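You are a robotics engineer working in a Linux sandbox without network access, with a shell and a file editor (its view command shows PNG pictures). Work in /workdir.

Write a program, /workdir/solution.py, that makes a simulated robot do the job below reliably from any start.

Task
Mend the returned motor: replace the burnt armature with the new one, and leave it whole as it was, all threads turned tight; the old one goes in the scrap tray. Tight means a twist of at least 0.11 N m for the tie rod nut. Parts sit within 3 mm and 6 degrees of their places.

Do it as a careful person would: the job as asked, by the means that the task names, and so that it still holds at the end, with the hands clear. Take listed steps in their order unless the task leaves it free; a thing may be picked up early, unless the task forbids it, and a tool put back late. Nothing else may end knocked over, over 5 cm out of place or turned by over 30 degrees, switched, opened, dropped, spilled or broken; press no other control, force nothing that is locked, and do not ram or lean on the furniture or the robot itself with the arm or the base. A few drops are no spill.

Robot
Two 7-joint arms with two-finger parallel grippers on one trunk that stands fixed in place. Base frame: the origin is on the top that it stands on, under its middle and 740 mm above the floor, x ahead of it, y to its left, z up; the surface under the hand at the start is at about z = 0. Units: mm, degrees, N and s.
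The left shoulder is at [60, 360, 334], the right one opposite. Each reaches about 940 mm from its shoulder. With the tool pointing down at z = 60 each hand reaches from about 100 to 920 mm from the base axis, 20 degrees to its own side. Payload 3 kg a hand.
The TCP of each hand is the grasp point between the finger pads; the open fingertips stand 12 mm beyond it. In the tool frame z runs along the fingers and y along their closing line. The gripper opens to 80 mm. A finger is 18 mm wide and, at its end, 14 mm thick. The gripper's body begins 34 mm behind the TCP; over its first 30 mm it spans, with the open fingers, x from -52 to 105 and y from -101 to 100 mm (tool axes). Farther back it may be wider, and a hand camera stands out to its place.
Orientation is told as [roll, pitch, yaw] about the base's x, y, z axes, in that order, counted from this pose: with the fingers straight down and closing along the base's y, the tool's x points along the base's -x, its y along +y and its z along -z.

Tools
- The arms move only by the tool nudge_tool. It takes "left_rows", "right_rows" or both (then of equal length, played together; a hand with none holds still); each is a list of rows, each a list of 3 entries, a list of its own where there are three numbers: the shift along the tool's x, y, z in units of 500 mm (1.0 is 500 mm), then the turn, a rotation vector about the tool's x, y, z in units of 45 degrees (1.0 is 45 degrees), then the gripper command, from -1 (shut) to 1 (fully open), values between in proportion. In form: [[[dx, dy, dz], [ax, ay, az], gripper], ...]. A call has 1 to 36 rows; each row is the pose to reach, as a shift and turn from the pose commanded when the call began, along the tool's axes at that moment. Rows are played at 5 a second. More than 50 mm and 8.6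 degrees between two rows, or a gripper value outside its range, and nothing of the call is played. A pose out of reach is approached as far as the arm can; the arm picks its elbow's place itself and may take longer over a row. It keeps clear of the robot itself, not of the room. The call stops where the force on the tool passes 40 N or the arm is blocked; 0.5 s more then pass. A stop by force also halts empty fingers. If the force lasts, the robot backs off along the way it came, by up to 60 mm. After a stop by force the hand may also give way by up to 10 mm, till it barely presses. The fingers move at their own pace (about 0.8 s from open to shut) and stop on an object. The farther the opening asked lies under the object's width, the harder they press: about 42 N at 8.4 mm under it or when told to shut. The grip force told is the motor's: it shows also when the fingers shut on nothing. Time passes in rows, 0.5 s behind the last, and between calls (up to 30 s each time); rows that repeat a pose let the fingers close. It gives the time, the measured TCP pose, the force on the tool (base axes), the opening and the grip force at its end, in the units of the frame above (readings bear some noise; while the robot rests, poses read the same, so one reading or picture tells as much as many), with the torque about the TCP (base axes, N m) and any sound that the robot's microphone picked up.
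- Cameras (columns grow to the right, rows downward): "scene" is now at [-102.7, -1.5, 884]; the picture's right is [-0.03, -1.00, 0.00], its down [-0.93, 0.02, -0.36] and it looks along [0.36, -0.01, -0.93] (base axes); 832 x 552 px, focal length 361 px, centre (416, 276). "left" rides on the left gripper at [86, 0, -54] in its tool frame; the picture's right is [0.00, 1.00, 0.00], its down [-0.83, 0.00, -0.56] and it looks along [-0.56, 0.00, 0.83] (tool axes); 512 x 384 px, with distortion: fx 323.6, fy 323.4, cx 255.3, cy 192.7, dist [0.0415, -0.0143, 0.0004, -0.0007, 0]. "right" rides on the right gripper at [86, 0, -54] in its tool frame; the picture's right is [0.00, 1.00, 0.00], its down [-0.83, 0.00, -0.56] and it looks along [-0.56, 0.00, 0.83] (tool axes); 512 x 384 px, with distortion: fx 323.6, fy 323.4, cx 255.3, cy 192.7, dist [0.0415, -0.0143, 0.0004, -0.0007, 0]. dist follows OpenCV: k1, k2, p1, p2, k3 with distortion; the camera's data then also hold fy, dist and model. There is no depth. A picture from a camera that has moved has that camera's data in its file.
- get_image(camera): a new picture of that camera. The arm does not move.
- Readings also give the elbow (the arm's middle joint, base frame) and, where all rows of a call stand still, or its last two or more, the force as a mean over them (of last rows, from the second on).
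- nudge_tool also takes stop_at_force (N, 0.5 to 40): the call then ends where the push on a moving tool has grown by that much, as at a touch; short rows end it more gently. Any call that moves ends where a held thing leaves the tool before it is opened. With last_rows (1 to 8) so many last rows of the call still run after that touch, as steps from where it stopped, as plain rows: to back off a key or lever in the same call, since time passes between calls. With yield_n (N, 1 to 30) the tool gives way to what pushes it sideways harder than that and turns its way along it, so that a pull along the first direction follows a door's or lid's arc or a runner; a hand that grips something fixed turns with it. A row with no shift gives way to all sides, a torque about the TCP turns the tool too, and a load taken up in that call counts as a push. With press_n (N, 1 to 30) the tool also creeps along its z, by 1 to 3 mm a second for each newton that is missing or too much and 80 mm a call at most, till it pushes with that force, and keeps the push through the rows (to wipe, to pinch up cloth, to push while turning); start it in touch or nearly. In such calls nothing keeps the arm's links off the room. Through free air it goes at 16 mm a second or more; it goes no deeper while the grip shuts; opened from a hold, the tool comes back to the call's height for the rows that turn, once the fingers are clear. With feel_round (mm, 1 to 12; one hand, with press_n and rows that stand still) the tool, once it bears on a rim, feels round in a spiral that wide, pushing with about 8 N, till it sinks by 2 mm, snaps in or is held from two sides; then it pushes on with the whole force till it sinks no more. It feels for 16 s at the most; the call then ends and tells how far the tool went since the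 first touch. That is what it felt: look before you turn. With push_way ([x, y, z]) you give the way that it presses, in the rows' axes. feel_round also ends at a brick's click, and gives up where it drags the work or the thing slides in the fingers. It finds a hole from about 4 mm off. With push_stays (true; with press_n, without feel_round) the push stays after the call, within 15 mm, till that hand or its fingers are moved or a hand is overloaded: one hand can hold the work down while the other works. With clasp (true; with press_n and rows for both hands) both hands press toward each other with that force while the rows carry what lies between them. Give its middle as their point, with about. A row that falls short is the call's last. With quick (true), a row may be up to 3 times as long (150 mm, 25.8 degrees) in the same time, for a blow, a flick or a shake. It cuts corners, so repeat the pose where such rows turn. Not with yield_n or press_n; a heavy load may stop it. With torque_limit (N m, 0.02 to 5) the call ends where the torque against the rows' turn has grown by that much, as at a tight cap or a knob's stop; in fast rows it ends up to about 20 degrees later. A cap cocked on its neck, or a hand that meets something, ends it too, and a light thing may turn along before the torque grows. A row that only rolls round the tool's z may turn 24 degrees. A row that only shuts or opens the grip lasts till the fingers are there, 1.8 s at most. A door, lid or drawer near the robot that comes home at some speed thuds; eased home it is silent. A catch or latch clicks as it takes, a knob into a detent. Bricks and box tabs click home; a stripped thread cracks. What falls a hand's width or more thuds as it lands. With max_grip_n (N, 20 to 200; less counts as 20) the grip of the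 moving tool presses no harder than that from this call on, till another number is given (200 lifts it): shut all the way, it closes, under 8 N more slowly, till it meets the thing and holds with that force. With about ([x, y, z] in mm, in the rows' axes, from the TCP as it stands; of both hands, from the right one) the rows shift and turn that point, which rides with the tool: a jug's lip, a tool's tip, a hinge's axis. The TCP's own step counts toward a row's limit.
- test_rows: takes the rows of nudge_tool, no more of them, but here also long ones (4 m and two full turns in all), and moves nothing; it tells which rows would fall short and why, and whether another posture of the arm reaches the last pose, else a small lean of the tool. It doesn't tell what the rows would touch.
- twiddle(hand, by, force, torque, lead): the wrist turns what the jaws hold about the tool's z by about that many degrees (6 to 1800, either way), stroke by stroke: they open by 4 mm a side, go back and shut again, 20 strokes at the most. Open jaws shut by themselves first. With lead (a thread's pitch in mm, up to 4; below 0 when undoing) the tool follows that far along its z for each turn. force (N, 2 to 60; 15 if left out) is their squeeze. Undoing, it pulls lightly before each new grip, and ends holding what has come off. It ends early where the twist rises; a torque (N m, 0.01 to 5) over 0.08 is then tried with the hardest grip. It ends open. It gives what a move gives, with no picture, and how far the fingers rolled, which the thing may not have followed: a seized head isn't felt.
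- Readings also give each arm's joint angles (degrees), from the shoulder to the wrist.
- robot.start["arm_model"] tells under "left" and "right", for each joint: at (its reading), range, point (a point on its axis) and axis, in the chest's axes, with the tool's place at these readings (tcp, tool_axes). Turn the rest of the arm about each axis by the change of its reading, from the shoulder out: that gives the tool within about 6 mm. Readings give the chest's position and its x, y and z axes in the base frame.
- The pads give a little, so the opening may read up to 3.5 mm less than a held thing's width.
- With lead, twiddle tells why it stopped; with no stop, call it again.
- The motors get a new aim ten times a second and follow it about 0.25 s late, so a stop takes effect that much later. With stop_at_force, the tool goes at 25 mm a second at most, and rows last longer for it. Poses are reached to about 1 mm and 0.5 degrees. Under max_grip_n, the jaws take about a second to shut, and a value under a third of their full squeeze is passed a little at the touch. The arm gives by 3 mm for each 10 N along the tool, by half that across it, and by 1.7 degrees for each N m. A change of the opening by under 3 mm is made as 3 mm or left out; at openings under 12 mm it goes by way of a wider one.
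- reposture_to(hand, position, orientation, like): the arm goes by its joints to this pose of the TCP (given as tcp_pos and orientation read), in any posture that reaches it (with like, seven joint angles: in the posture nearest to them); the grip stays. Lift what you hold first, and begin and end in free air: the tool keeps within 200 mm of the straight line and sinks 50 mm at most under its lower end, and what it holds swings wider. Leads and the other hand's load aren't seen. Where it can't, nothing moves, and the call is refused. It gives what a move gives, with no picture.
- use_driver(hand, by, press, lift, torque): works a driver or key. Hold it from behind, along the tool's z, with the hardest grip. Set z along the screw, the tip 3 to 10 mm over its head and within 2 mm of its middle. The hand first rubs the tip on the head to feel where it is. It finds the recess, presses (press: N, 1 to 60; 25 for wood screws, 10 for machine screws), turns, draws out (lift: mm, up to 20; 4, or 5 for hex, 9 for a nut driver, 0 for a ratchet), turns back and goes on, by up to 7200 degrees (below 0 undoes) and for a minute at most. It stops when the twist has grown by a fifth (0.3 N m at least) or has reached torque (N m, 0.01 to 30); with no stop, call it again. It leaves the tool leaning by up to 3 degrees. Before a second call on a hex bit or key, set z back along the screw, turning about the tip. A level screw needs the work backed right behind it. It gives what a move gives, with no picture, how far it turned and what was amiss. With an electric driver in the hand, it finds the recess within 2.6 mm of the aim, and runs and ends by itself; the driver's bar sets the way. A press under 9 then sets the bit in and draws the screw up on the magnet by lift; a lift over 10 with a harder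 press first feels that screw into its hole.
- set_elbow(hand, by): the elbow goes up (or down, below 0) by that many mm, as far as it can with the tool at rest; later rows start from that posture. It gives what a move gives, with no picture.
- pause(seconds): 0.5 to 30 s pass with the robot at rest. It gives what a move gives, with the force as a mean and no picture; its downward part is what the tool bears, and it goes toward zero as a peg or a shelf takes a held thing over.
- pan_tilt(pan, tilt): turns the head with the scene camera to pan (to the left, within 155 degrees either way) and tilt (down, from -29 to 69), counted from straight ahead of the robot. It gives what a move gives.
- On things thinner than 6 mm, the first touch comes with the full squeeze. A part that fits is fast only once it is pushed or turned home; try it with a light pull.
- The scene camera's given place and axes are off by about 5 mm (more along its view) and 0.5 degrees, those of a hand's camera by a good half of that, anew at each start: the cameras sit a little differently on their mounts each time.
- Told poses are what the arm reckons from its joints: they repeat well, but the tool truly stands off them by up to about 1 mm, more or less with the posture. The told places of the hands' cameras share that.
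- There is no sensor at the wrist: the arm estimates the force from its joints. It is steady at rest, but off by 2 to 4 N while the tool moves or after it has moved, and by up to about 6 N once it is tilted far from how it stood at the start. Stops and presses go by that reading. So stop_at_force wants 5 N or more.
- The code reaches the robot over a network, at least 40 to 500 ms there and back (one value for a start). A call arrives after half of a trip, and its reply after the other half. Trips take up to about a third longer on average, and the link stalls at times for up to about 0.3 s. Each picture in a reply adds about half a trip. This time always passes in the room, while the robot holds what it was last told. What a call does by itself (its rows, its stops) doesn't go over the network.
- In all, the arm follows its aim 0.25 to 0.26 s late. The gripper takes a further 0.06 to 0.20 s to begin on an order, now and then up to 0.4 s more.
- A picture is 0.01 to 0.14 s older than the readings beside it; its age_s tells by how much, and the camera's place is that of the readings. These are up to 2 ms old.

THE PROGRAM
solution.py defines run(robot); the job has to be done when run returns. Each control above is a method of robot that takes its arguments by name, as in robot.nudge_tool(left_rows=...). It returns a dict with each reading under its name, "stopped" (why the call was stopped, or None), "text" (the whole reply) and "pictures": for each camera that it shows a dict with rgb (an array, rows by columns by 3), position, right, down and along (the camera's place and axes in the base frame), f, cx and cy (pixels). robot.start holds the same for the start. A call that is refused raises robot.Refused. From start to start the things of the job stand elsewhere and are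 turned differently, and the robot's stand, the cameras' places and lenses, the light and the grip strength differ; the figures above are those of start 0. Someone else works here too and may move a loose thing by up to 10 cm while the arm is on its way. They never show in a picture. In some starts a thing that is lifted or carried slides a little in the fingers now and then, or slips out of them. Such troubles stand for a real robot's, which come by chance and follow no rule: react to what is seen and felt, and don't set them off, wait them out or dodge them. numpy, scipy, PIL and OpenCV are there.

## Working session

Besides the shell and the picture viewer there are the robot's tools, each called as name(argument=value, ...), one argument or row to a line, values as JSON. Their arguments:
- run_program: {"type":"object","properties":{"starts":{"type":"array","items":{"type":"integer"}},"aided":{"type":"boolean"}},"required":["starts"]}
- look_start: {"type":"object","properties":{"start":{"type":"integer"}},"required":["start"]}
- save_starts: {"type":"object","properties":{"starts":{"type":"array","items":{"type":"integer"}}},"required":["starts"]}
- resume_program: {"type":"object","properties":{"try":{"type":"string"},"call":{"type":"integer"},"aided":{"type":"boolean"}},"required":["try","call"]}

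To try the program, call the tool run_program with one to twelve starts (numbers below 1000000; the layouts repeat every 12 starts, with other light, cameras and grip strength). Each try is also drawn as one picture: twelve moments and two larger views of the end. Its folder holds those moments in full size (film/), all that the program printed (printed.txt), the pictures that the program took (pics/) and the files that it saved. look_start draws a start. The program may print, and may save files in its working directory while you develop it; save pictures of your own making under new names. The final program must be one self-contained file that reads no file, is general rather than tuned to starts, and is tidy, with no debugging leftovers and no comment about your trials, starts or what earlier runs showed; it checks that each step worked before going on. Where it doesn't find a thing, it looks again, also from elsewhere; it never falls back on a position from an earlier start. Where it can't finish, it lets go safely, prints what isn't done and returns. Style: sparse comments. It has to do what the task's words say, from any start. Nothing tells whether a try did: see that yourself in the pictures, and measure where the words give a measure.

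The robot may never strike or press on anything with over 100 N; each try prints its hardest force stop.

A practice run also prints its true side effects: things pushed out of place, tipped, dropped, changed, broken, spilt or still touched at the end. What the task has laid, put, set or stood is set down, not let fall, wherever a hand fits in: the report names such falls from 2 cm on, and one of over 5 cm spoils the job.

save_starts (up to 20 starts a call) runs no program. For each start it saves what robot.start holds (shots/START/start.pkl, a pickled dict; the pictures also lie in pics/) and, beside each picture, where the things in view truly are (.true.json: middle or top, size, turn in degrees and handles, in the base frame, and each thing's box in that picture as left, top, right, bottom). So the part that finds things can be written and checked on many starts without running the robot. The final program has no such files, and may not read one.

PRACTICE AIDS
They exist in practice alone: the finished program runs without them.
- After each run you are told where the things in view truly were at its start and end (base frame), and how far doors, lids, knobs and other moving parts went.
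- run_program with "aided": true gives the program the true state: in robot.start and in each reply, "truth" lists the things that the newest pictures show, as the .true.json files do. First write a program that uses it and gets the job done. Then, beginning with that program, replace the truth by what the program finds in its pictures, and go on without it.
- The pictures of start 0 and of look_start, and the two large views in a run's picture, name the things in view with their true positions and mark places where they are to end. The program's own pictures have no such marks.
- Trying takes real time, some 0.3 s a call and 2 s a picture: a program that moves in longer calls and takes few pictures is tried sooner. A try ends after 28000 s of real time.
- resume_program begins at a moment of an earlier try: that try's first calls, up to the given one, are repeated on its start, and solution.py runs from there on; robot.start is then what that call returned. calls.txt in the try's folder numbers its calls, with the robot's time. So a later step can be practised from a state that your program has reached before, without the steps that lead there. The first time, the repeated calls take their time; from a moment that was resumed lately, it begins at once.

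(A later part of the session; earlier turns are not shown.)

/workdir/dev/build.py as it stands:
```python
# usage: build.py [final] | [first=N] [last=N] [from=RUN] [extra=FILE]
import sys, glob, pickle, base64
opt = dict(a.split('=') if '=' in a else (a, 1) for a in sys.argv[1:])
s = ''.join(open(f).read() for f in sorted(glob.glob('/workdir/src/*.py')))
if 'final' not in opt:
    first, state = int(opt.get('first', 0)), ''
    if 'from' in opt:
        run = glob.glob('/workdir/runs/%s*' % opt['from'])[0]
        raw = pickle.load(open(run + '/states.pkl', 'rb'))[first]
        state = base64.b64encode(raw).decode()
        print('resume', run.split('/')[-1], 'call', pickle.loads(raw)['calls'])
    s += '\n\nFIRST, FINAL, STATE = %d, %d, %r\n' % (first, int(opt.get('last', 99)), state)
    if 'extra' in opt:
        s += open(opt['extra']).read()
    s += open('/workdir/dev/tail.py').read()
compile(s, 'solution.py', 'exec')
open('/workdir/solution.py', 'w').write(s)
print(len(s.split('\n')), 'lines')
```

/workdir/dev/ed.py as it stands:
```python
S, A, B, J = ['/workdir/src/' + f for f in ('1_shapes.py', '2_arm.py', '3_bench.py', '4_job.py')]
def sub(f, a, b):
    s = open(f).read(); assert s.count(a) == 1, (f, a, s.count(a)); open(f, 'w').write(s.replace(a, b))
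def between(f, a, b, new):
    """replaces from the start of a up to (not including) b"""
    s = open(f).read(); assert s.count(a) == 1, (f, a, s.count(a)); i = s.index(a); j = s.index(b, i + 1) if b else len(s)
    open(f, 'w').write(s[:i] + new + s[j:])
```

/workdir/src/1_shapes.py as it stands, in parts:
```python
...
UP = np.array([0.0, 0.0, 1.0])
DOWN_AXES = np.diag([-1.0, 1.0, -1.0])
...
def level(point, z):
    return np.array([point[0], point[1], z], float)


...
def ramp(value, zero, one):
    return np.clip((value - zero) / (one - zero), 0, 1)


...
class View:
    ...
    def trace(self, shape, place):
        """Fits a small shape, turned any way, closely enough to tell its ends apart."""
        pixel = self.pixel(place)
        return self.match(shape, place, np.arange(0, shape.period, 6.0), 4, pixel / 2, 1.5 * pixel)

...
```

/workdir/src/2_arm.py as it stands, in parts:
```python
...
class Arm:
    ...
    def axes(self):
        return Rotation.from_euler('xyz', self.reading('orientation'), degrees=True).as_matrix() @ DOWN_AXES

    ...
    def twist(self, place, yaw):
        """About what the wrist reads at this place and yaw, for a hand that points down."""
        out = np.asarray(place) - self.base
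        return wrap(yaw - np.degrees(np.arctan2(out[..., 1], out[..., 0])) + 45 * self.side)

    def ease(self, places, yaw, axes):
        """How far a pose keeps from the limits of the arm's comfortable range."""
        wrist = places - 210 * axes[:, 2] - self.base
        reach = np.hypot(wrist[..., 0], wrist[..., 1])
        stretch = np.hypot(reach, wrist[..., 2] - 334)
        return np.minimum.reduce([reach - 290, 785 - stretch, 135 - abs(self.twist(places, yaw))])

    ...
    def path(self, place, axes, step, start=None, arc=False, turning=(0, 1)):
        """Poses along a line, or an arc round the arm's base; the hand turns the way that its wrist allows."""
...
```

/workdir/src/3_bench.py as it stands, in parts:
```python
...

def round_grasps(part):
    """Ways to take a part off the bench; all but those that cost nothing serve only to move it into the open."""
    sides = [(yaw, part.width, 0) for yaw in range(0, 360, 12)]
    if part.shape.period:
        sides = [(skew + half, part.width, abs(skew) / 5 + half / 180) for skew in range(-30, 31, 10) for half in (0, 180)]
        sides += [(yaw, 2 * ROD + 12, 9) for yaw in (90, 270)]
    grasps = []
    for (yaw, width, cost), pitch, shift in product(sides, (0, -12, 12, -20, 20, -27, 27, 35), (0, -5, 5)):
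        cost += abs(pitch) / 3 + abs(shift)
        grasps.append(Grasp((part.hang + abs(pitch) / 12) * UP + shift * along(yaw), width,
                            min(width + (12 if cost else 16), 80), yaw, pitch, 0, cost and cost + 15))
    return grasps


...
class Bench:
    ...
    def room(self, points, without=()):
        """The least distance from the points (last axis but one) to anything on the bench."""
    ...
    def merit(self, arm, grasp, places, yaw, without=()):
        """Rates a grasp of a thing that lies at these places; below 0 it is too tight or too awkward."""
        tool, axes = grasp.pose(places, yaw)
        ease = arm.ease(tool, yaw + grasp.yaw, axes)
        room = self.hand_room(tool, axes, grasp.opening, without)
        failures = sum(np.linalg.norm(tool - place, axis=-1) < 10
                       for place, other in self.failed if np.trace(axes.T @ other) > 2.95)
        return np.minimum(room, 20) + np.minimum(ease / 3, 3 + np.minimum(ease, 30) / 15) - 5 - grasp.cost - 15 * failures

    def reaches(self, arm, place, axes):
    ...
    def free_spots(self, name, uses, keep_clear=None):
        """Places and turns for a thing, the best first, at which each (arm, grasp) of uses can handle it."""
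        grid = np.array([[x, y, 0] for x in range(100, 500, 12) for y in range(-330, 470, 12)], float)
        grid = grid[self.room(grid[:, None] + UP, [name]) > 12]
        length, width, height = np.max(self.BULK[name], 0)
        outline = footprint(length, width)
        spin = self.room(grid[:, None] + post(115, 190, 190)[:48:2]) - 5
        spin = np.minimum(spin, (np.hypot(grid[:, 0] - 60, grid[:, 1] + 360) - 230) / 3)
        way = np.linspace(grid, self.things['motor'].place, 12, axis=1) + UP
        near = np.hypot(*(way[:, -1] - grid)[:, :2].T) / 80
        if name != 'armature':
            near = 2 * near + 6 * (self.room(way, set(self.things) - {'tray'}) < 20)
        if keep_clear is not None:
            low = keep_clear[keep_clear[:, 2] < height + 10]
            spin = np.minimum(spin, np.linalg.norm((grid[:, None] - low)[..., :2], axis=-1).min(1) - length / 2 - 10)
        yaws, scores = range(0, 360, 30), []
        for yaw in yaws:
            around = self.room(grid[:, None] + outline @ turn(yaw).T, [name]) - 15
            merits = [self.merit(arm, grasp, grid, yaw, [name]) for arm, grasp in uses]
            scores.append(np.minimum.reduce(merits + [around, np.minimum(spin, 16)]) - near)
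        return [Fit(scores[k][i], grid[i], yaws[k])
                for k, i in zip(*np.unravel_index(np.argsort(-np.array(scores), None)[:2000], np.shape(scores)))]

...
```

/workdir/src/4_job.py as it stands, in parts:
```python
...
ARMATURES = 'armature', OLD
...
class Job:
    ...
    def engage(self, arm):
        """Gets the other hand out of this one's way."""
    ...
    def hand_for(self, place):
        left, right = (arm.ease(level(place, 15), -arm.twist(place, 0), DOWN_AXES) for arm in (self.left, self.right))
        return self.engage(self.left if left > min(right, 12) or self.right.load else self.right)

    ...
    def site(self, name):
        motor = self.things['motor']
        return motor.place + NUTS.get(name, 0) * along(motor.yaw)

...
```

```bash
cd /workdir && sed -n 1,330p src/4_job.py
```

```text
# hang: from the TCP down to the foot of the held part; feeler: the opening at which the fingertips bear on its top.
# entry, on, seat: heights of its foot in the motor where it meets its guide, is surely on it, and is home.
Part = namedtuple('Part', 'shape width height hang feeler entry on seat')
PARTS = {'armature': Part(ARMATURE, 5, 100.7, 97.7, 0, 48, 27, 14),
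         'ring': Part(RING, 44, 12, 14, 30, 122, 88, 76),
         'spacer': Part(SPACER, 12, 8, 14.5, 8, 115, 104, 94),
         'bearing': Part(BEARING, 19, 7, 13.5, 8, 115, 113.5, 102),
         'shield': Part(SHIELD, 45, 27, 22, 24, 115, 95, 88),
         **dict.fromkeys(['first nut', 'second nut'], Part(NUT, 14.5, 14, 15, 0, 122, 120.6, 115))}
OLD = 'old armature'
ARMATURES = 'armature', OLD
SHAPES = {OLD: BURNT, 'tray': TRAY, **{name: part.shape for name, part in PARTS.items()}}
NUTS = {'first nut': -ROD, 'second nut': ROD}
LYING = {'spacer': LYING_SPACER, 'bearing': LYING_BEARING, **dict.fromkeys(NUTS, LYING_NUT)}
PITCH, THREAD, STROKE = 0.7, 4.5, 262.0
TIGHT = 0.18
FINGERTIP = 12.1
GROOVE = 5.5  # with this hang the bearing's edge catches in the pads' groove, which holds a hard pull

# Heights on an armature that stands in the motor.
TIP, CORE, SHAFT_TOP = 14.0, 59.0, 114.7
FINGER_TOP = 72.5  # of the right hand, when it holds the core

# The right hand holds an armature upright with the middle of its core at HANDOVER.
HANDOVER = np.array([320.0, 100.0, 350.0])
UPRIGHT = frame(-90, 115)
WAY_IN = [np.array([400.0, -80.0, 380.0]), HANDOVER - 30 * UPRIGHT[:, 2] - [0, 60, 0], HANDOVER - 30 * UPRIGHT[:, 2]]
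BY_CUP = [Grasp(20 * UP, 44, 58, yaw) for yaw in (90, 270)]
SIDE = Grasp(CORE_RADIUS * UP - 2 * frame(180, 25)[:, 2], 30, 46, 180, 25)

# Where a part is tried when it doesn't go on, in the tool frame; it can slide in the fingers only along x.
HOPS = [np.zeros(3)] + [0.9 * along(angle) for angle in (0, 180, 60, 240, 120, 300)]
HOPS += [sign * offset * along(0) for offset in (2, 3.5, 5, 6.5, 8) for sign in (1, -1)]


def at_handover(height):
    """The place at the handover of what stands at this height in the motor."""
    return HANDOVER + (height - CORE) * UP


def usual_grasp(name):
    part = PARTS[name]
    return Grasp(part.hang * UP, part.width, part.width + 16)


class Job:
    def __init__(self, robot):
        self.rig, self.bench = Rig(robot), Bench()
        self.left, self.right, self.things = self.rig.left, self.rig.right, self.bench.things
        self.loose, self.reserved = {'armature'}, {}
        self.askew = {}  # loose things that are 'lying', 'upturned' or in an 'unclear' position
        self.looked_for, self.doubted, self.seats = set(), [], {}
        self.fell_at, self.scene_shift = HANDOVER, np.zeros(3)

    # Sharing the bench

    def is_sideways(self):
        return self.right.aim_axes[2, 2] > -0.7

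    def is_at_handover(self, arm):
        return apart(arm.aim, HANDOVER) < 12 and arm.aim[2] > HANDOVER[2] - 10

    def swing_right(self, angle):
        arm = self.right
        angle -= direction(arm.aim - arm.base) - direction(arm.gate - arm.base)
        if abs(angle) > 3:
            arm.swing(angle)

    def withdraw(self):
        """Takes the right hand back from the handover to its gate."""
        arm = self.right
        if self.is_sideways() and arm.aim[1] > arm.gate[1] + 5:
            for place in WAY_IN[::-1] + [arm.gate]:
                if place[1] < arm.aim[1] - 1:
                    arm.move(place, UPRIGHT, 8 if place is WAY_IN[-1] else 15)

    def present(self):
        """Brings the right hand in sideways to the handover, under the left one."""
        left, right = self.left, self.right
        if self.is_at_handover(right):
            return
        self.withdraw()
        if not self.is_sideways():
            if apart(right.aim, right.rest) > 50:
                self.bench.travel(right, right.gate, frame(-90))
            right.reposture(right.gate, -90)
            right.move(right.gate, UPRIGHT)
        if not left.load:
            self.bench.travel(left, at_handover(180), frame(180 if right.load == 'armature' else -90))
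        self.swing_right(0)
        for place in WAY_IN:
            right.move(place, UPRIGHT, 10 if place is WAY_IN[-1] else 15)
        if right.feel(HANDOVER - 2 * UPRIGHT[:, 2]):
            raise Mishap('the right hand met something at the handover')

    def engage(self, arm):
        """Gets the other hand out of this one's way."""
        left, right = self.left, self.right
        if self.is_sideways():
            if right.load and self.is_at_handover(left):
                left.rise(at_handover(180)[2], 8)
            self.withdraw()
            if right.load and arm is left:
                self.swing_right(-70)
                return arm
            if arm is right:
                self.bench.retire(left)
            self.swing_right(0)
            right.move(right.gate, frame(-90))
        self.bench.retire(right if arm is left else left)
        return arm

    def hand_for(self, place):
        left, right = (arm.ease(level(place, 15), -arm.twist(place, 0), DOWN_AXES) for arm in (self.left, self.right))
        return self.engage(self.left if left > min(right, 12) or self.right.load else self.right)

    # Looking

    def overview(self, pan):
        self.rig.call('pan_tilt', pan=pan, tilt=62)
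        return View(self.rig.call('get_image', camera='scene')['pictures']['scene'], self.scene_shift)

    def survey(self):
        self.things.clear()
        self.scene_shift = np.zeros(3)
        for arm in (self.right, self.left):
            arm.move([min(arm.aim[0], 470), arm.aim[1], max(arm.aim[2], 320)], step=25)
            self.bench.retire(arm)
        middle, needed = np.array([250.0, 0.0, 0.0]), {'motor', 'tray', 'armature', 'leaflet'}
        for pan in (0, 20, -20):
            scene = self.overview(pan)
            leaflet = scene.match(LEAFLET, middle + [120, -100, 0], np.arange(-30, 31, 3.0), 280, 4, 8)
            sights = {'motor': scene.search(MOTOR, middle, 300), 'tray': scene.search(TRAY, middle, 420),
                      'armature': scene.search(ARMATURE, middle, 420),
                      'leaflet': scene.refine(LEAFLET, leaflet.place, leaflet.yaw, 20),
                      'left bin': scene.match(BIN, middle + [290, 480, 0], [0.0], 220, 4, 8),
                      'right bin': scene.match(BIN, middle - [-290, 580, 0], [0.0], 220, 4, 8)}
            self.things.update({name: fit for name, fit in sights.items()
                                if fit.score > 0.27 and name not in self.things})
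            if needed <= set(self.things):
                break
        if 'motor' not in self.things:
            raise Mishap('the motor is not in sight')

        rough = self.things['motor']
        self.bench.travel(self.left, level(rough.place, 300), frame(-90))
        view = self.left.look()
        stand = view.search(STAND, rough.place, 300)
        motor = self.calibrate(view.search(MOTOR, rough.place, 40))
        self.scene_shift = motor.place - rough.place
        for name, fit in self.things.items():
            self.things[name] = fit._replace(place=fit.place + self.scene_shift)
        self.things['motor'] = motor._replace(yaw=wrap(motor.yaw + 90, 180) - 90)
        if stand.score > 0.5:
            self.things['stand'] = stand
        for name in sorted({'tray', 'armature'} - set(self.things)):
            self.find(name, self.sightings(name, middle))

    def views(self, arm, place, top):
        """Two pictures with the hand half a turn apart, so that errors of the camera's mount cancel.

        Where the hand has no room to turn, there is only one.
        """
        z, middle, count = self.bench.spin_height(place, top + 56), -arm.twist(place, 0), 0
        if z is not None:
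            pitch = max(0.0, 27 - np.degrees(np.arctan2(86, z + 54 - top)))
            for twist in (90, -90) if arm.wrist > 0 else (-90, 90):
                if self.bench.try_travel(arm, level(place, z), frame(middle + twist, pitch)):
                    count += 1
                    yield arm.look()
        if not count:
            yield self.bench.look_at(arm, level(place, top), 170)

    def calibrate(self, motor):
        """Finds how the left camera truly sits on its hand, from the motor's known size and height."""
        arm = self.left
        arm.camera_shift = np.zeros(3)
        views = [(view.picture, arm.axes) for view in self.views(arm, motor.place, 129)]
        lifts = np.arange(-10.5, 11, 1.5)
        scores = sum(np.array([view.refine(MOTOR, motor.place + lift * UP, motor.yaw, 14).score for lift in lifts])
                     for view in (View(picture, rows=CLEAR_ROWS) for picture, _ in views))
        arm.camera_shift[2] = np.interp(summit(scores), np.arange(len(lifts)), lifts)
        for _ in range(2):
            fits = [View(picture, axes @ arm.camera_shift, CLEAR_ROWS).locate(MOTOR, motor, 14) for picture, axes in views]
            motor = mean_fit(fits, MOTOR)
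            arm.camera_shift += views[0][1].T @ (motor.place - fits[0].place)
        if motor.score < 0.4 or len(views) < 2:
            raise Mishap('the motor is not where it seemed to be')
        return motor

    def measure(self, arm, shape, guess, reach=8.0):
        """The exact place of a thing near a guess, if it is there and both views agree on it."""
        fits = []
        for view in self.views(arm, guess.place, guess.place[2] + height_of(shape)):
            fits.append(view.locate(shape, fits[0] if fits else guess, reach))
            if fits[-1].score < shape.least:
                return None
        return mean_fit(fits, shape) if apart(fits[0].place, fits[-1].place) < (6 if arm is self.left else 14) else None

    def isolate(self, view, name):
        others = {'motor', 'stand', 'leaflet', 'left bin', 'right bin', 'tray', *self.loose} - {name}
        others -= {'tray'} if name in ARMATURES else set()
        return self.bench.blot(view, others & set(self.things), 0 if name in ('bearing', OLD) else 6)

    def hunt(self, last, everywhere):
        """Views from two sides of a thing's last place, then of the whole bench: (view, middle, reach)."""
        arm = self.right if last[1] < -300 and last[0] > 300 and not self.right.load else self.left
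        for count in range(2):
            yield self.bench.look_at(self.engage(arm), last, 330, arm.yaw if count else None), last, 200
        if everywhere:
            self.bench.retire(self.engage(self.left))
            for y in (-250, 250):
                yield self.overview(y / 15), np.array([230.0, y, 0.0]), 370
            places = [np.array([x, y, 0.0]) for x in (130, 350) for y in (-280, -80, 120, 320)]
            for place in sorted(places, key=partial(apart, last)):
                yield self.bench.look_at(self.engage(self.left), place, 330), place, 200

    def sightings(self, name, last, everywhere=True):
        for view, middle, reach in self.hunt(level(last, 0), everywhere):
            self.isolate(view, name)
            for _ in range(2):
                fit = view.search(SHAPES[name], middle, reach, self.bench.vacant)
                if fit.score < SEEN:
                    break
                yield fit
                view.blot(post(12, 0, 14) + fit.place)

    def look_over(self, arm, name, guess):
        """Looks straight down on a thing that may lie anyhow, and notes how it does."""
        shape, fit = SHAPES[name], guess
        for _ in range(3):
            middle = fit.place
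            view = self.isolate(self.bench.look_at(arm, level(middle, 10), 150 if name in LYING else 210), name)
            fit = view.search(shape, middle, 110, self.bench.vacant)
            if fit.score < SEEN or apart(fit.place, middle) < 30:
                break
        if fit.score < 0.8 * shape.least:
            return None
        self.askew[name] = 'unclear'
        if name in LYING:
            lying = view.trace(LYING[name], fit.place)
            slim = view.refine(LYING[name], lying.place, lying.yaw).score > 1.35 * fit.score
            if slim if name == 'bearing' else view.discord(shape, fit) > 2:
                self.askew[name] = 'lying'
                return lying
        return fit

    def examine(self, arm, name, guess):
        fit = None if name in self.askew else self.measure(arm, SHAPES[name], guess, 14)
        rough = fit or self.look_over(arm, name, guess)
        if rough and self.askew.get(name) == 'unclear':
            fit = self.measure(arm, SHAPES[name], rough, 14)
            if fit:
                del self.askew[name]
            if fit and name in NUTS:
                view = arm.look()
                if view.discord(UPTURNED_NUT, fit) < view.discord(NUT, fit):
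                    self.askew[name] = 'upturned'
            if name == 'shield':
                view = arm.look()
                if view.locate(UPTURNED_SHIELD, rough, 14).score > view.locate(SHIELD, rough, 14).score:
                    self.askew[name] = 'upturned'
        return fit or rough

    def find(self, name, guesses=None):
        """Measures where a loose thing lies and tells which hand is over it."""
        if guesses is None:
            guesses = chain([self.things[name]], self.sightings(name, self.things[name].place))
        for guess in guesses:
            arm = self.hand_for(guess.place)
            fit = self.examine(arm, name, guess)
            if fit:
                self.things[name] = fit
                return arm
        raise Unseen(f'the {name} is not in sight')

    def confirm(self, arm, name, slack=8):
        """A last look before the hand goes down, unless a doubt of this place has already proved wrong."""
        fit = self.things[name]
        check = arm.look().refine(SHAPES[name], fit.place, fit.yaw, 1.5 * slack)
        if check.score < SEEN or apart(check.place, fit.place) > slack:
            if all(apart(fit.place, place) > 0.7 * slack for place in self.doubted):
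                self.doubted.append(fit.place)
                raise Mishap(f'the {name} seems to have moved')

    # Handling things on the bench

    def take(self, arm, name, grasp, slack=2.5):
        place, axes = grasp.pose(*self.things[name][1:])
        self.bench.failed.append((place, axes))
        arm.jaws(grasp.opening)
        self.bench.travel(arm, place + 45 * UP, axes)
        if name not in self.askew:
            self.confirm(arm, name)
        if arm.feel(place):
            arm.move(arm.aim + 2 * UP, free=False)
            if arm.aim[2] > place[2] + (10 if name in self.askew else 5):
                self.askew[name] = 'unclear'
                raise Mishap(f'the hand met something beside the {name}')
        skew = wrap(grasp.yaw, 90) * (name in ARMATURES)
        arm.close_on(grasp.width, min(slack + 1, 0.7 * grasp.width), slack + 0.5 * abs(skew))
        self.bench.failed.pop()
        arm.hold(name, self.things.pop(name), grasp._replace(yaw=grasp.yaw - skew))
        self.loose.remove(name)
        arm.rise(place[2] + 40, 8)

    def pick(self, arm, name, grasps):
        """Takes a thing in whichever of these ways there is room for, with the other hand if need be."""
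        other = self.right if arm is self.left else self.left
        try:
            grasp = self.bench.best_grasp(arm, grasps, name)
        except Cramped:
            if other.load:
                raise
            arm = self.engage(other)
            self.bench.enter(arm)
            grasp = self.bench.best_grasp(arm, grasps, name)
        self.take(arm, name, grasp, 6)
        return arm

    def set_down(self, arm, spot, grasp):
        name, (place, axes) = arm.load, grasp.pose(spot.place, spot.yaw)
        self.bench.travel(arm, place + 35 * UP, axes)
        arm.feel(level(place, max(place[2] - 2, 1 - (hand_points(arm.gap) @ axes[2]).min())))
        if arm.place[2] > place[2] + 5 + 0.55 * grasp.width:
            self.things[f'obstacle {len(self.things)}'] = spot
            raise Mishap(f'something lies in the way of the {name}')
        self.things[name] = spot
```

```bash
cd /workdir && sed -n '331,$p' src/4_job.py
```

```text
        self.reserved.pop(name, None)
        self.loose.add(name)
        arm.release(arm.gap + 16)
        arm.rise(place[2] + 45, 10)

    def spot_for(self, name, uses):
        """A free place at which each (arm, grasp) of uses can handle the thing; the first puts it there."""
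        arm, grasp = uses[0]
        self.bench.enter(arm)
        keep_clear = None
        if name != 'armature' and 'armature' in self.things:
            place, axes = SIDE.pose(*self.things['armature'][1:])
            keep_clear = place + hand_points(SIDE.opening) @ axes.T
        tried = []
        for spot in Bench({**self.reserved, **self.things}).free_spots(name, uses, keep_clear):
            if all(apart(spot.place, other.place) + abs(wrap(spot.yaw - other.yaw)) / 4 > 40 for other in tried):
                if self.bench.reaches(arm, *grasp.pose(spot.place, spot.yaw)):
                    return spot
                tried.append(spot)
        raise Mishap(f'there is no room for the {name}')

    def park(self, arm, next_use=None):
        """Sets the held thing down where it can be taken again."""
        name, grasp = arm.load, arm.grasp
        if name in ARMATURES:
            next_use = self.right, SIDE
        uses = [(self.engage(arm), grasp._replace(cost=0)), next_use or (self.left, usual_grasp(name))]
        self.set_down(arm, self.spot_for(name, uses), grasp)

    def tip_over(self, arm, name):
        """Gives a small part a quarter turn, a lying nut so that its collar comes down."""
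        part = PARTS[name]
        yaws = range(0, 360, 30) if self.askew[name] == 'upturned' else [180] if name in NUTS else [0, 180]
        self.take(arm, name, self.bench.best_grasp(arm, [tipping_grasp(part, yaw, 45) for yaw in yaws], name), 6)
        arm.grasp = tipping_grasp(part, 0, -25)
        self.park(arm, (arm, tipping_grasp(part, 0, 45)))

    def turn_over(self, name):
        """The left hand holds the shield out by its cup, and the right one takes it by its flange."""
        left, right, part, way = self.engage(self.left), self.right, PARTS[name], UPRIGHT[:, 2]
        self.take(left, name, self.bench.best_grasp(left, BY_CUP, name), 6)
        self.bench.travel(left, HANDOVER + 70 * way, frame(0))
        left.move(left.aim, frame(0, 0, -65))
        right.jaws(part.width + 18)
        self.present()
        if left.feel(right.aim + (left.hang + part.hang - part.height) * way):
            raise Mishap(f'the {name} met the right hand')
        right.close_on(part.width, 7, 6)
        right.hold(name, Fit(1, right.place - part.hang * UP, 0), usual_grasp(name))
        left.release(part.width + 14)
        left.move(HANDOVER + 120 * way, step=8)
        left.move(left.aim + 60 * UP, frame(0))
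        self.park(right)

    def fetch(self, name):
        """Takes a part off the bench with the left hand, after standing it up or moving it if need be."""
        part = PARTS[name]
        for _ in range(9):
            arm, next_use = self.find(name), None
            if self.askew.get(name) in ('lying', 'upturned'):
                try:
                    self.turn_over(name) if name == 'shield' else self.tip_over(arm, name)
                    continue
                except Cramped:
                    next_use = self.left, BY_CUP[0] if name == 'shield' else tipping_grasp(part, 180, 45)
            arm = self.pick(self.engage(arm), name, round_grasps(part))
            if arm is self.left and name not in self.askew and arm.grasp.cost == 0 and abs(arm.gap - part.width) < 3:
                return
            self.park(arm, next_use)
        raise Mishap(f'the {name} does not stay upright')

    def pick_armature(self, arm, name):
        """The ring on the old armature leaves only its core and its long end free."""
        grasps = armature_grasps()
        if name == OLD and 'ring' not in self.loose:
            grasps = [grasp for grasp in grasps if grasp.site[0] <= 0 and abs(wrap(grasp.yaw, 180)) <= 10]
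        return self.pick(arm, name, grasps)

    def is_ready(self, name):
        fit = self.things[name]
        return name not in self.askew and self.bench.merit(self.right, SIDE, fit.place, fit.yaw, [name]) >= 6

    def lay_ready(self, name):
        """Sees to it that the right hand can take an armature by its core."""
        if name not in self.loose:
            raise Unseen(f'the {name} is lost')
        arm = self.find(name)
        if not self.is_ready(name):
            self.park(self.pick_armature(arm, name))
            self.askew.pop(name, None)
            self.find(name)

    def take_by_core(self, name):
        self.lay_ready(name)
        self.take(self.engage(self.right), name, SIDE)

    def plan_bench(self):
        if 'armature' not in self.loose or not self.is_ready('armature'):
            self.lay_ready('armature')
        for name in ('ring', 'shield'):
            self.reserved[name] = self.spot_for(name, [(self.engage(self.left), usual_grasp(name))])

    # Work at the motor

    def site(self, name):
        motor = self.things['motor']
        return motor.place + NUTS.get(name, 0) * along(motor.yaw)

    def measure_site(self, name):
        """The housing sits loose in its nest, so it is measured anew by its tie rods."""
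        motor = self.things['motor']
        if name in NUTS:
            tip = self.measure(self.engage(self.left), ROD_TIP, Fit(0, self.site(name), 0))
            fit = tip and motor._replace(place=motor.place + tip.place - self.site(name))
        else:
            fit = self.measure(self.engage(self.left), RODS, motor)
        if not fit:
            raise Mishap('the tie rods are not in sight')
        self.things['motor'] = fit

    def touch(self, place, yaw, opening, lowest, force=7.0):
        """Lowers the left fingertips from a place, tells the height at which they stopped, and comes back."""
        arm = self.left
        self.bench.travel(arm, place, frame(yaw))
        arm.jaws(opening)
        arm.feel(level(place, lowest + FINGERTIP), force, 1.5)
        height = arm.place[2] - FINGERTIP
        arm.rise(max(place[2], arm.aim[2] + 10), 10)
        return height

    def probe(self, name, force=7.0):
        """Presses on a part in the motor and tells the height of its foot."""
        part, site = PARTS[name], self.site(name)
        self.engage(self.left)
        foot = self.touch(level(site, 175 if name == 'shield' else 160), self.things['motor'].yaw, part.feeler,
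                          part.seat + part.height - 3 - 0.4 * force, force) - part.height
        if foot < (self.seats[name] - 0.8 if name in self.seats else part.seat - 3):
            self.rig.missing = self.rig.missing or {name: site}
            raise Mishap(f'the {name} is not on the motor')
        return foot

    def probe_held(self, yaw):
        """How far the armature at the handover has slid up in the right hand."""
        top = at_handover(SHAFT_TOP)
        return self.touch(at_handover(160), yaw, 0, top[2] - 14, 6) - top[2]

    def grip_at(self, place, yaw, opening):
        arm = self.left
        arm.jaws(opening)
        self.bench.travel(arm, place + 35 * UP, frame(yaw))
        if arm.feel(place):
            raise Mishap('the fingers met something on their way down')
        return arm

    def reach_nut(self, name, foot, twist):
        arm, site = self.left, self.site(name)
        arm.jaws(24)
        self.bench.travel(arm, level(site, 160), frame(twist - arm.twist(site, 0)))
        if arm.feel(level(site, foot + PARTS[name].hang)):
            raise Mishap(f'the fingers did not pass the {name}')

    def turn_nut(self, name, foot, goal):
        """Runs a nut along its thread from one height to another, stroke by stroke."""
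        arm, angle = self.left, (foot - goal) / PITCH * 360
        count = int(abs(angle) / STROKE) + 1
        self.reach_nut(name, foot, angle / count / 2)
        for _ in range(count):
            arm.close_on(PARTS[name].width)
            met = arm.roll(angle / count, PITCH, **({'torque_limit': 0.3} if angle > 0 else {}))
            arm.jaws(24)
            if met:
                break
            arm.roll(-angle / count)

    def unscrew(self, name, foot):
        arm = self.left
        self.turn_nut(name, foot, max(self.seats.setdefault(name, foot) + THREAD, foot + 0.1))
        if not any('come off' in arm.twiddle(by=-720, lead=-PITCH, force=40, torque=0.4)[0] for _ in range(4)):
            raise Mishap(f'the {name} does not come off')

    def take_off(self, name):
        """Takes a part off the motor and sets it down on the bench."""
        arm, part = self.left, PARTS[name]
        if name in self.loose:
            return
        foot, yaw = self.probe(name), self.things['motor'].yaw
        if name in NUTS:
            self.unscrew(name, foot)
            foot = arm.place[2] - part.hang
        else:
            self.grip_at(level(self.site(name), foot + part.hang), yaw, part.width + 14).close_on(part.width)
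        arm.hold(name, Fit(1, level(arm.place, foot), yaw), usual_grasp(name))
        arm.rise(134 + part.hang, 4)
        self.park(arm)

    def hand_over_old(self):
        """The bearing sits tight on the shaft, so armature, spacer and ring come out with it."""
        left, right, part, motor = self.left, self.right, PARTS['bearing'], self.things['motor']
        if OLD in self.loose:
            return
        if not left.load:
            foot = self.probe('bearing')
            self.grip_at(level(motor.place, foot + GROOVE), motor.yaw, part.width + 14).close_on(part.width)
            left.hold(OLD, motor._replace(place=level(motor.place, foot - part.seat + TIP)))
        if not self.is_at_handover(left):
            left.rise(170, 4)
            left.rise(237, 10)
            self.bench.travel(left, at_handover(part.seat + GROOVE), frame(-90))
        right.jaws(52)
        self.present()
        right.close_on(30)
        right.hold(OLD, Fit(1, at_handover(TIP), 0), SIDE)
        left.hold('bearing', Fit(1, at_handover(part.seat), -90), usual_grasp('bearing'))

    def strip(self, name, foot):
        """Draws a part off the old armature, which the right hand holds."""
        arm, part = self.left, PARTS[name]
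        if name in self.loose:
            return
        if OLD in self.loose:
            self.take_by_core(OLD)
        if self.right.load != OLD:
            raise Mishap('the right hand has lost the old armature')
        if not arm.load:
            self.present()
            foot = max(foot + self.probe_held(-90) + 1, FINGER_TOP)
            self.grip_at(at_handover(foot + (GROOVE if name == 'bearing' else part.hang)), -90, 1.8 * part.width + 4)
            self.rig.missing[name] = self.rig.missing.get(name, self.fell_at)
            arm.close_on(part.width, over=32 if name == 'ring' else 2.5)
            del self.rig.missing[name]
            arm.hold(name, Fit(1, at_handover(foot), -90), usual_grasp(name))
        if name == 'bearing':
            arm.move(arm.aim + 35.5 * UP, step=1, free=False)
        elif arm.feel(at_handover(SHAFT_TOP + part.hang + 12)):
            arm.release(1.8 * part.width + 4)
            raise Mishap(f'the {name} sticks on the shaft')
        self.park(arm)

    def look_into_tray(self, arm):
        """Measures the tray anew and tells whether the old armature lies in it."""
        view = self.bench.look_at(self.engage(arm), self.things['tray'].place, 330)
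        tray = view.search(TRAY, self.things['tray'].place, 140)
        if tray.score > SEEN:
            self.things['tray'] = tray
        else:
            tray = self.things['tray']
        fit = view.search(SCRAP, tray.place, 70)
        return fit.score > SCRAP.least and (abs((fit.place - tray.place) @ turn(tray.yaw))[:2] < [65, 45]).all()

    def lay_in_tray(self, arm):
        self.look_into_tray(arm)
        tray, arm.hang = self.things['tray'], 40
        held = SIDE._replace(site=19 * UP, pitch=14) if arm.grasp.pitch >= SIDE.pitch else arm.grasp
        lay = [held._replace(site=turn(half + skew) @ held.site + [x, 0, 4], yaw=held.yaw + half + skew,
                             cost=(abs(skew) + abs(x)) / 10)
               for half in (0, 180) for skew in range(-40, 41, 20) for x in (-18, 0, 18)]
        grasp = self.bench.best_grasp(arm, lay, 'tray')
        place, axes = grasp.pose(tray.place, tray.yaw)
        self.bench.travel(arm, place + 130 * UP, axes)
        self.confirm(arm, 'tray', 20)
        self.set_down(arm, tray, grasp)

    def scrap_old(self):
        arm = self.right if self.right.load else self.left
        if OLD in self.loose:
            if self.look_into_tray(arm):
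                return
            arm = self.pick_armature(self.find(OLD), OLD)
        if arm.load != OLD:
            raise Mishap('the old armature is lost')
        try:
            self.lay_in_tray(arm)
        except Cramped:
            self.park(arm)
            raise
        if not self.look_into_tray(arm):
            raise Mishap('the old armature is not seen in the tray')

    def hand_over_new(self):
        """The left hand takes the shaft crosswise to the right one's jaws, which leaves it straight both ways."""
        left, right, part = self.left, self.right, PARTS['armature']
        self.take_by_core('armature')
        self.present()
        foot = TIP + self.probe_held(180)
        self.grip_at(at_handover(foot + part.hang), 180, 29).close_on(part.width)
        left.hold('armature', Fit(1, level(left.place, at_handover(foot)[2]), 0))
        right.release(52)

    def lower_onto(self, name):
        """Lowers the held part onto its guide; where it lands on an edge, it tries again close by."""
        arm, part, site = self.engage(self.left), PARTS[name], self.site(name)
        yaw = self.things['motor'].yaw + (wrap(arm.skew, 180) if part.shape.period == 180 else 0)
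        axes = frame(STROKE / 2 - arm.twist(site, 0) if name in NUTS else yaw)
        self.bench.travel(arm, level(site, 140 + arm.hang), axes)
        if name == 'bearing':
            # It sinks by only 2 mm before it binds, so its face is first felt against the shaft's end.
            arm.move(level(site, SHAFT_TOP + 10 + arm.hang) + 6 * axes[:, 1], step=8)
            if arm.feel(arm.aim - 16 * UP, 6, 1):
                arm.hang = arm.foot[2] = arm.place[2] - SHAFT_TOP
            arm.move(arm.aim + 8 * UP, step=4, free=False)
        elif arm.feel(level(site, part.entry + 3 + arm.hang)):
            arm.hang = arm.foot[2] = arm.place[2] - part.entry
        for hop in HOPS[:None if name == 'armature' else 9]:
            arm.settle(level(site, part.entry + 2) + axes @ hop, axes, arm.foot)
            arm.feel(level(arm.aim, part.seat + arm.hang - 4), 6, 1.5)
            if arm.place[2] - arm.hang < part.on:
                return
            arm.move(level(arm.aim, part.entry + 4 + arm.hang), step=4, free=False)
        self.askew[name] = 'unclear'
        raise Mishap(f'the {name} does not go on')

    def fit(self, name):
        arm, part = self.left, PARTS[name]
        if name in self.loose:
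            self.measure_site(name)
            if name == 'armature':
                self.hand_over_new()
            else:
                self.fetch(name)
        if arm.load:
            self.lower_onto(name)
            if name == 'bearing':
                arm.feel(level(arm.aim, part.seat + arm.hang - 2), 20, 1)
            if name in NUTS:
                arm.roll(STROKE, PITCH, press_n=5)
                arm.resync()
            arm.release(part.width + 14)
            arm.rise(160, 10)
        foot = self.probe(name, 30 if name == 'bearing' else 7)
        if name in NUTS:
            foot = self.run_down(name, foot)
        if foot > self.seats.get(name, part.seat) + 1.8:
            if name not in ('armature', 'bearing'):
                self.take_off(name)
                self.askew[name] = 'unclear'
            raise Mishap(f'the {name} does not go home')

    def run_down(self, name, foot):
        """Stops just short of the end shield, which one tight nut alone would tilt."""
        for _ in range(6):
            if foot < self.seats[name] + 0.65 or foot > PARTS[name].on:
                break
            self.turn_nut(name, foot, self.seats[name] + 0.4)
            self.left.rise(160, 10)
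            foot = self.probe(name)
        return foot

    def tighten(self):
        """Tightens the nuts in turn, a little at a time, until neither gives any more."""
        arm, firm = self.engage(self.left), 0
        for count, name in enumerate(list(NUTS) * 8):
            self.reach_nut(name, self.seats[name], 100)
            stopped, rolled = arm.twiddle(by=130, lead=PITCH, force=40, torque=TIGHT if count < 10 else 0.8 * TIGHT)
            arm.rise(160, 10)
            if 'twist' in stopped or 'too hard' in stopped:
                firm = firm + 1 if rolled < 40 else 1
            else:
                firm = 0
            if firm == 2:
                return
        raise Mishap('the nuts do not get tight')

    def finish(self):
        fit = self.measure(self.engage(self.left), MOTOR, self.things['motor'])
        self.bench.retire(self.left)
        if not fit:
            raise Mishap('the motor does not look whole')

    # Troubles

    def free_hands(self):
        """Lifts the hands out of whatever they were at, and sets down what they can."""
        for arm in (self.left, self.right):
            if not arm.load:
                if self.is_at_handover(arm):
                    arm.jaws(max(arm.gap + 6, 58))
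                elif arm.grip == -1 and arm.gap > 1:
                    arm.jaws(arm.gap + 6)
                if not (arm is self.right and self.is_sideways()):
                    arm.rise(at_handover(180)[2] if self.is_at_handover(arm) else 170, 8)
        for arm in (self.left, self.right):
            if arm.load in PARTS and arm.grasp:
                arm.rise(134 + arm.hang, 5)
                self.park(arm)

    def clear_shield(self, name):
        """Moves a nut that has fallen onto the end shield to the bench."""
        arm, motor, part = self.engage(self.left), self.things['motor'], PARTS[name]
        view = self.bench.look_at(arm, level(motor.place, part.entry), 150)
        for other in set(NUTS) - self.loose - {name}:
            view.blot(post(9, part.seat, 135) + self.site(other))
        fit = view.search(NUT, level(motor.place, part.seat), 26)
        if fit.score > NUT.least and apart(fit.place, motor.place) < ROD and apart(fit.place, self.site(name)) > 6:
            self.grip_at(fit.place + part.hang * UP, motor.yaw, part.width + 16).close_on(part.width, 7, 6)
            arm.hold(name, fit, usual_grasp(name))
            arm.rise(134 + part.hang, 4)
            self.park(arm)

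    def recover(self):
        self.free_hands()
        for name, last in list(self.rig.missing.items()):
            if name in SHAPES and name not in self.loose:
                first = name not in self.looked_for
                self.looked_for.add(name)
                self.askew[name] = 'unclear'
                self.things.pop(name, None)
                if name in NUTS and first and apart(last, self.things['motor'].place) < 90:
                    self.clear_shield(name)
                try:
                    self.find(name, None if name in self.loose else self.sightings(name, last, not first))
                except Unseen:
                    continue
                self.loose.add(name)
                self.fell_at = self.things[name].place
            self.looked_for.discard(name)
            del self.rig.missing[name]

    def attempt(self, what, step):
        self.rig.missing, self.looked_for = {}, set()
        for count in range(10):
            try:
                if count:
                    self.recover()
                step()
                return True
            except Mishap as mishap:
                print(f'Trouble in "{what}": {mishap}')
        return False

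    def let_go(self, arm):
        if self.engage(arm).load:
            grasp = arm.grasp or Grasp(arm.hang * UP, 30, 46)
            self.set_down(arm, self.spot_for(OLD, [(arm, grasp)]), grasp)
        self.bench.retire(arm)

    def give_up(self):
        for step in [self.free_hands, partial(self.let_go, self.left), partial(self.let_go, self.right)] * 2:
            try:
                step()
            except Mishap as mishap:
                print(f'Trouble in letting go: {mishap}')

    def steps(self):
        return [('find the things', self.survey), ('lay the new armature ready', self.plan_bench),
                *[(f'take off the {name}', partial(self.take_off, name)) for name in (*NUTS, 'shield')],
                ('take out the old armature', self.hand_over_old),
                *[(f'take off the {name}', partial(self.strip, name, foot))
                  for name, foot in (('bearing', 102), ('spacer', 94), ('ring', 73.5))],
                ('scrap the old armature', self.scrap_old),
                *[(f'fit the {name}', partial(self.fit, name)) for name in PARTS],
                ('tighten the nuts', self.tighten), ('check the motor', self.finish)]


def run(robot):
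    job = Job(robot)
    steps = job.steps()
    for count, (what, step) in enumerate(steps):
        if not job.attempt(what, step):
            job.give_up()
            print('Not done:', ', '.join(what for what, _ in steps[count:]))
            return
    print('The motor is mended and the burnt armature is in the scrap tray.')
```

```bash
cd /workdir && cp -r src dev/src_v6 && cat > /tmp/e1.py <<'EOF'
import sys; sys.path.insert(0,'/workdir/dev')
from ed import *
sub(J,'''    def hand_for(self, place):
        left, right = (arm.ease(level(place, 15), -arm.twist(place, 0), DOWN_AXES) for arm in (self.left, self.right))
        return self.engage(self.left if left > min(right, 12) or self.right.load else self.right)
''','''    def hand_for(self, name, place):
        left, right = (arm.ease(level(place, 15), -arm.twist(place, 0), DOWN_AXES) for arm in (self.left, self.right))
        enough = 12 if name in ARMATURES else -16
        return self.engage(self.left if left > min(right, enough) or self.right.load else self.right)
''')
sub(J,"arm = self.hand_for(guess.place)","arm = self.hand_for(name, guess.place)")
sub(B,'''        if name != 'armature':
            near = 2 * near + 6 * (self.room(way, set(self.things) - {'tray'}) < 20)
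''','''        if name != 'armature':
            near = 2 * near + 6 * (self.room(way, set(self.things) - {'tray'}) < 20)
        if name not in ARMATURES:
            taker = uses[-1][0]
            near -= 2 * np.minimum(taker.ease(grid + 15 * UP, -taker.twist(grid, 0), DOWN_AXES) + 4, 0)
''')
sub(J,"if arm.place[2] > place[2] + 5 + 0.55 * grasp.width:","if arm.place[2] > place[2] + 5 + 0.55 * grasp.width + 0.3 * abs(grasp.site[0]):")
sub(B,'''        failures = sum(np.linalg.norm(tool - place, axis=-1) < 10
                       for place, other in self.failed if np.trace(axes.T @ other) > 2.95)
        return np.minimum(room, 20) + np.minimum(ease / 3, 3 + np.minimum(ease, 30) / 15) - 5 - grasp.cost - 15 * failures
''','''        failures = sum((np.linalg.norm(tool - place, axis=-1) < 10)
                       * (10 * (np.trace(axes.T @ other) > 2.95) + 8 * ramp(abs(axes[:, 1] @ other[:, 1]), 0.4, 0.9))
                       for place, other in self.failed)
        return np.minimum(room, 20) + np.minimum(ease / 3, 3 + np.minimum(ease, 30) / 15) - 5 - grasp.cost - failures
''')
sub(B,'''def round_grasps(part):
    """Ways to take a part off the bench; all but those that cost nothing serve only to move it into the open."""
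    sides = [(yaw, part.width, 0) for yaw in range(0, 360, 12)]
    if part.shape.period:
''','''def round_grasps(part, upturned):
    """Ways to take a part off the bench; all but those that cost nothing serve only to move it into the open."""
    sides = [(yaw, part.width, 0) for yaw in range(0, 360, 12)]
    if part.shape.period and not upturned:
''')
sub(J,"round_grasps(part))","round_grasps(part, self.askew.get(name) == 'upturned'))")
EOF
python /tmp/e1.py && python dev/build.py && cat dev/x_small.py && cat dev/tail.py && cat dev/c.sh && ls -d runs/* 2>/dev/null | tail -3; ls | head -40
```

```text
1757 lines

# ---- dev: practice drops ----
DROP_P, DROP_MAX, DROP_SEED, DROP_ONLY, DROP_ROWS = 0.3, 3, 1, None, (4, 55)
class Dropper:
    def __init__(self, robot):
        self.robot, self.count, self.fuse = robot, 0, {}
        self.rng = np.random.default_rng(int(abs(robot.start['left_tcp_pos'][0]) * 100) + DROP_SEED)
    def __getattr__(self, k):
        return getattr(self.robot, k)
    def nudge_tool(self, **a):
        job = JOB[0]
        for arm in (job.left, job.right):
            rows = a.get(arm.name + '_rows')
            if rows and arm.load and arm.name in self.fuse and self.fuse[arm.name][1] == arm.load:
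                n, name, at = self.fuse[arm.name]
                feet = [(arm.aim + arm.aim_axes @ r[0] * 500)[2] - arm.hang for r in rows]
                n = next((i for i in range(max(n, 0), len(rows)) if feet[i] > 25), None)
                if n is not None and not (job.left.load == 'bearing' and job.is_at_handover(job.right) and arm is job.left and arm.aim[2] < 420):
                    del self.fuse[arm.name]
                    self.count += 1
                    g = min((arm.gap + 7) / 40 - 1, 1)
                    k = min(n + 1, len(rows) - 1)
                    rows = rows[:min(n, 31)] + [rows[min(n, 31)][:2] + [g]] + [rows[min(k, 32)][:2] + [g]] * 2 + [rows[min(k, 32)][:2] + [-1.0]]
                    r = dict(self.robot.nudge_tool(**{arm.name + '_rows': rows}))
                    r['stopped'] = 'the held thing left the tool (DROP)'
                    log('#### DROP', name, arm.name, np.round(r[arm.name + '_tcp_pos']), 'gap', r[arm.name + '_finger_gap'])
                    return r
                self.fuse[arm.name][0] -= len(rows)
        return self.robot.nudge_tool(**a)
_rig_init, _hold = Rig.__init__, Arm.hold
def rig_init(self, robot):
    _rig_init(self, Dropper(robot))
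def hold(self, name, fit, grasp=None):
    _hold(self, name, fit, grasp)
    d = self.rig.robot
    d.fuse.pop(self.name, None)
    if name == OLD:
        return
    if d.count < DROP_MAX and d.rng.random() < DROP_P and (not DROP_ONLY or any(k in name for k in DROP_ONLY)):
        d.fuse[self.name] = [int(d.rng.integers(*DROP_ROWS)), name, self.place]
Rig.__init__, Arm.hold = rig_init, hold
DROP_P = 0
GONE = set()
def cycles(self):
    for name, count in (('bearing', 3), ('spacer', 2), ('ring', 1), ('shield', 2)):
        for k in range(count):
            armed = []
            def cycle():
                if name not in self.loose:
                    raise Unseen('lost')
                self.fetch(name)
                log('#### FETCHED', name, k)
                if not armed:
                    armed.append(1)
                    d = self.rig.robot
                    d.fuse['left'] = [int(d.rng.integers(0, 12)), name, None]
                self.bench.travel(self.left, level(self.site(name), 140 + self.left.hang), frame(-90))
                self.rig.robot.fuse.clear()
                self.park(self.left)
            self.rig.missing, self.looked_for = {}, set()
            for c in range(6):
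                try:
                    if c:
                        self.recover()
                    cycle()
                    log('#### OK', name, k, c)
                    break
                except Mishap as m:
                    log('#### TROUBLE', name, m)
            else:
                log('#### LOST', name, k)
                self.free_hands()
                break
_all_steps = Job.steps
def nut_steps(self):
    return _all_steps(self)[:10] + [('cycles', partial(cycles, self))]
Job.steps = nut_steps


# ---- dev tail ----
import pickle, base64, functools, traceback, time as _time
np.set_printoptions(suppress=True, precision=2, linewidth=250)
LOG = open('log.txt', 'w')
DEPTH = [0]


def log(*a):
    print(' ' * DEPTH[0], *a, file=LOG, flush=True)


def short(v):
    if isinstance(v, Fit):
        return 'Fit(%.2f %s %.1f)' % (v.score, v.place, v.yaw)
    if isinstance(v, Shape):
        return next((k for k, s in globals().items() if s is v), 'shape')
    if isinstance(v, Arm):
        return v.name[0].upper()
    if isinstance(v, Grasp):
        return 'Grasp(%s %s)' % (v.site, np.array(v[1:]))
    if isinstance(v, np.ndarray) and v.shape == (3, 3):
        return 'ypr%s' % Rotation.from_matrix(v @ DOWN_AXES).as_euler('ZXY', degrees=True)[[0, 2, 1]].round(1)
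    if isinstance(v, (list, tuple)) and len(v) > 4:
        return '[%d]' % len(v)
    if isinstance(v, (list, tuple)):
        return '(' + ' '.join(map(short, v)) + ')'
    if isinstance(v, (float, np.floating)):
        return '%.2f' % v
    if isinstance(v, (View, Job, Bench)):
        return ''
    return str(v)


def state(a):
    return '| #%d t%.0f p%s %s e%s F%s T%.2f gap %.1f/%.0f j%s' % (CALLS[0], a.rig.readings['time_s'], a.place, short(a.axes), a.place - a.aim, a.reading('wrist_force'), a.reading('torque')[2], a.gap, a.reading('finger_force'), a.reading('joint angles')[[0, 2, 4, 6]].astype(int))


def spy(cls, names, before=False):
    for n in names.split():
        if not hasattr(cls, n):
            continue
        def make(f, n=n):
            @functools.wraps(f)
            def g(self, *a, **k):
                head = '%s%s(%s)' % (short(self) + '.' if cls is Arm else '', n, ' '.join([short(x) for x in a] + ['%s=%s' % (x, short(y)) for x, y in k.items()]))
                if before:
                    log('>', head)
                    DEPTH[0] += 1
                try:
                    r = f(self, *a, **k)
                except Mishap as m:
                    log('!!', head, m, state(self) if cls is Arm else '')
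                    raise
                finally:
                    if before:
                        DEPTH[0] -= 1
                if not before or r is not None:
                    log(head if not before else '< ' + n, '->', short(r), state(self) if cls is Arm else getattr(self, 'askew', None) or '')
                if n in TRUTH_AFTER:
                    truth()
                return r
            return g
        setattr(cls, n, make(getattr(cls, n)))


CALLS, PICS = [0], [0]
LAST = {}
SHOWN = {}
TRUTH_AFTER = {'look'}


def truth():
    for t in LAST.get('truth', []):
        if any(n in t['name'] for n in ('bin',)):
            continue
        c = t.get('centre') or t.get('top')
        line = '%s %s yaw %s tilt %s' % (t['name'], c, t.get('yaw'), t.get('tilt'))
        if line not in SHOWN:
            SHOWN[line] = 1
            log('      truth', line)


_call = Rig.call


def call(self, control, **arguments):
    CALLS[0] += 1
    r = _call(self, control, **arguments)
    LAST.update(r)
    if control == 'twiddle':
        log('   TWIDDLE', ' / '.join(l for l in r['text'].split('\n') if not l.startswith(('left_', 'right_', 'chest', 'head', 'time', 'truth')))[:500])
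    if r.get('stopped'):
        log('   STOP #%d' % CALLS[0], control, r['stopped'][:150])
        if 'left the tool' in r['stopped']:
            log('#### SLIP', self.left.load, self.left.place, self.right.load, self.right.place, r['time_s'])
    odd = {k: v for k, v in r.items() if not k.startswith(('left_', 'right_', 'left j', 'right j', 'chest', 'head', 'time', 'text', 'truth', 'pict', 'stop', 'taken', 'every row'))}
    if odd:
        log('   odd #%d' % CALLS[0], str(odd)[:260])
    return r


Rig.call = call
spy(Arm, 'feel settle close_on release twiddle look reposture hold roll')
spy(View, 'locate search discord trace')
spy(Bench, 'best_grasp reaches')
spy(Job, ' '.join(n for n in vars(Job) if not n.startswith('_') and n not in ('steps', 'site', 'views', 'attempt', 'sightings', 'spare_is_ready', 'overview', 'is_sideways', 'is_ready', 'core_grasp', 'is_at_handover', 'engage', 'hand_for', 'swing_right', 'withdraw', 'hunt', 'isolate') and callable(getattr(Job, n))), True)

_steps, _init, _run = Job.steps, Job.__init__, run
ARM_KEYS = 'aim aim_axes doubt grip load foot skew hang camera_shift held_gap grasp'.split()


def dump(job):
    plain = lambda v: ('Fit', tuple(v)) if isinstance(v, Fit) else v
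    return dict(calls=CALLS[0], things={k: tuple(v) for k, v in job.things.items()},
                arms=[{k: (tuple(a.grasp) if k == 'grasp' and a.grasp else getattr(a, k)) for k in ARM_KEYS if hasattr(a, k)} for a in (job.left, job.right)],
                reserved={k: tuple(v) for k, v in job.reserved.items()},
                rest={k: plain(v) for k, v in vars(job).items() if k not in ('rig', 'bench', 'left', 'right', 'things', 'reserved')})


def steps(self):
    out, states = [], {}
    for i, (what, step) in enumerate(_steps(self)):
        def go(i=i, what=what, step=step):
            log('==== STEP', i, what, 'after call', CALLS[0], 't', self.rig.readings['time_s'])
            if i not in states:
                states[i] = pickle.dumps(dump(self))
                pickle.dump(states, open('states.pkl', 'wb'))
            return step()
        if FIRST <= i <= FINAL:
            out.append((what, go))
    return out


def init(self, robot):
    _init(self, robot)
    JOB.append(self)
    if STATE:
        s = pickle.loads(base64.b64decode(STATE))
        CALLS[0] = s['calls']
        self.things.update({k: Fit(*v) for k, v in s['things'].items()})
        self.reserved.update({k: Fit(*v) for k, v in s['reserved'].items()})
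        for a, d in zip((self.left, self.right), s['arms']):
            vars(a).update(d)
            a.grasp = a.grasp and (SIDE if a.grasp[1:5] == SIDE[1:5] else Grasp(*a.grasp))
        vars(self).update({k: Fit(*v[1]) if isinstance(v, tuple) and v[:1] == ('Fit',) else v for k, v in s['rest'].items()})


JOB = []
Job.steps, Job.__init__ = steps, init


def run(robot):
    try:
        _run(robot)
        log('==== END calls', CALLS[0], 't', LAST.get('time_s'))
    except Exception:
        log('==== CRASH', traceback.format_exc())
        print('CRASH', traceback.format_exc()[-300:])
        for cam in ('left', 'right', 'scene'):
            JOB[0].rig.call('get_image', camera=cam)
            truth()
#!/bin/bash
# usage: c.sh RUN FROMREGEX NLINES [width] : compact log from first match
f=$(ls -d /workdir/runs/$1* | head -1)/log.txt
awk -v r="$2" '$0 ~ r {p=1} p' $f | grep -v "odd #\|reaches(\|> measure\|> examine\|> confirm\|\.hold(\|STOP.*as much as\|> spot_for\|free_hands\|> recover\|< find\|< pick\|> pick\|< measure\|> look_over\|> take\|> set_down\|!! \(pick\|fetch\|fit\|find\|examine\|take\)(" | sed 's/ -> None//; s/ e\[[^]]*\]//; s/ T[-0-9.]* / /; s/<bound[^)]*)/)/; s/<function[^>]*>[^>]*>[^>]*>//; s/<generator[^>]*>//; s/  */ /g; s/\[ /[/g; s/\.0\b//g; s/ F\[[^]]*\]//' | head -${3:-50} | cut -c1-${4:-160}
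runs/046_start164
runs/046_start166
runs/046_start167
dev
pics
runs
shots
solution.py
src
start0
```

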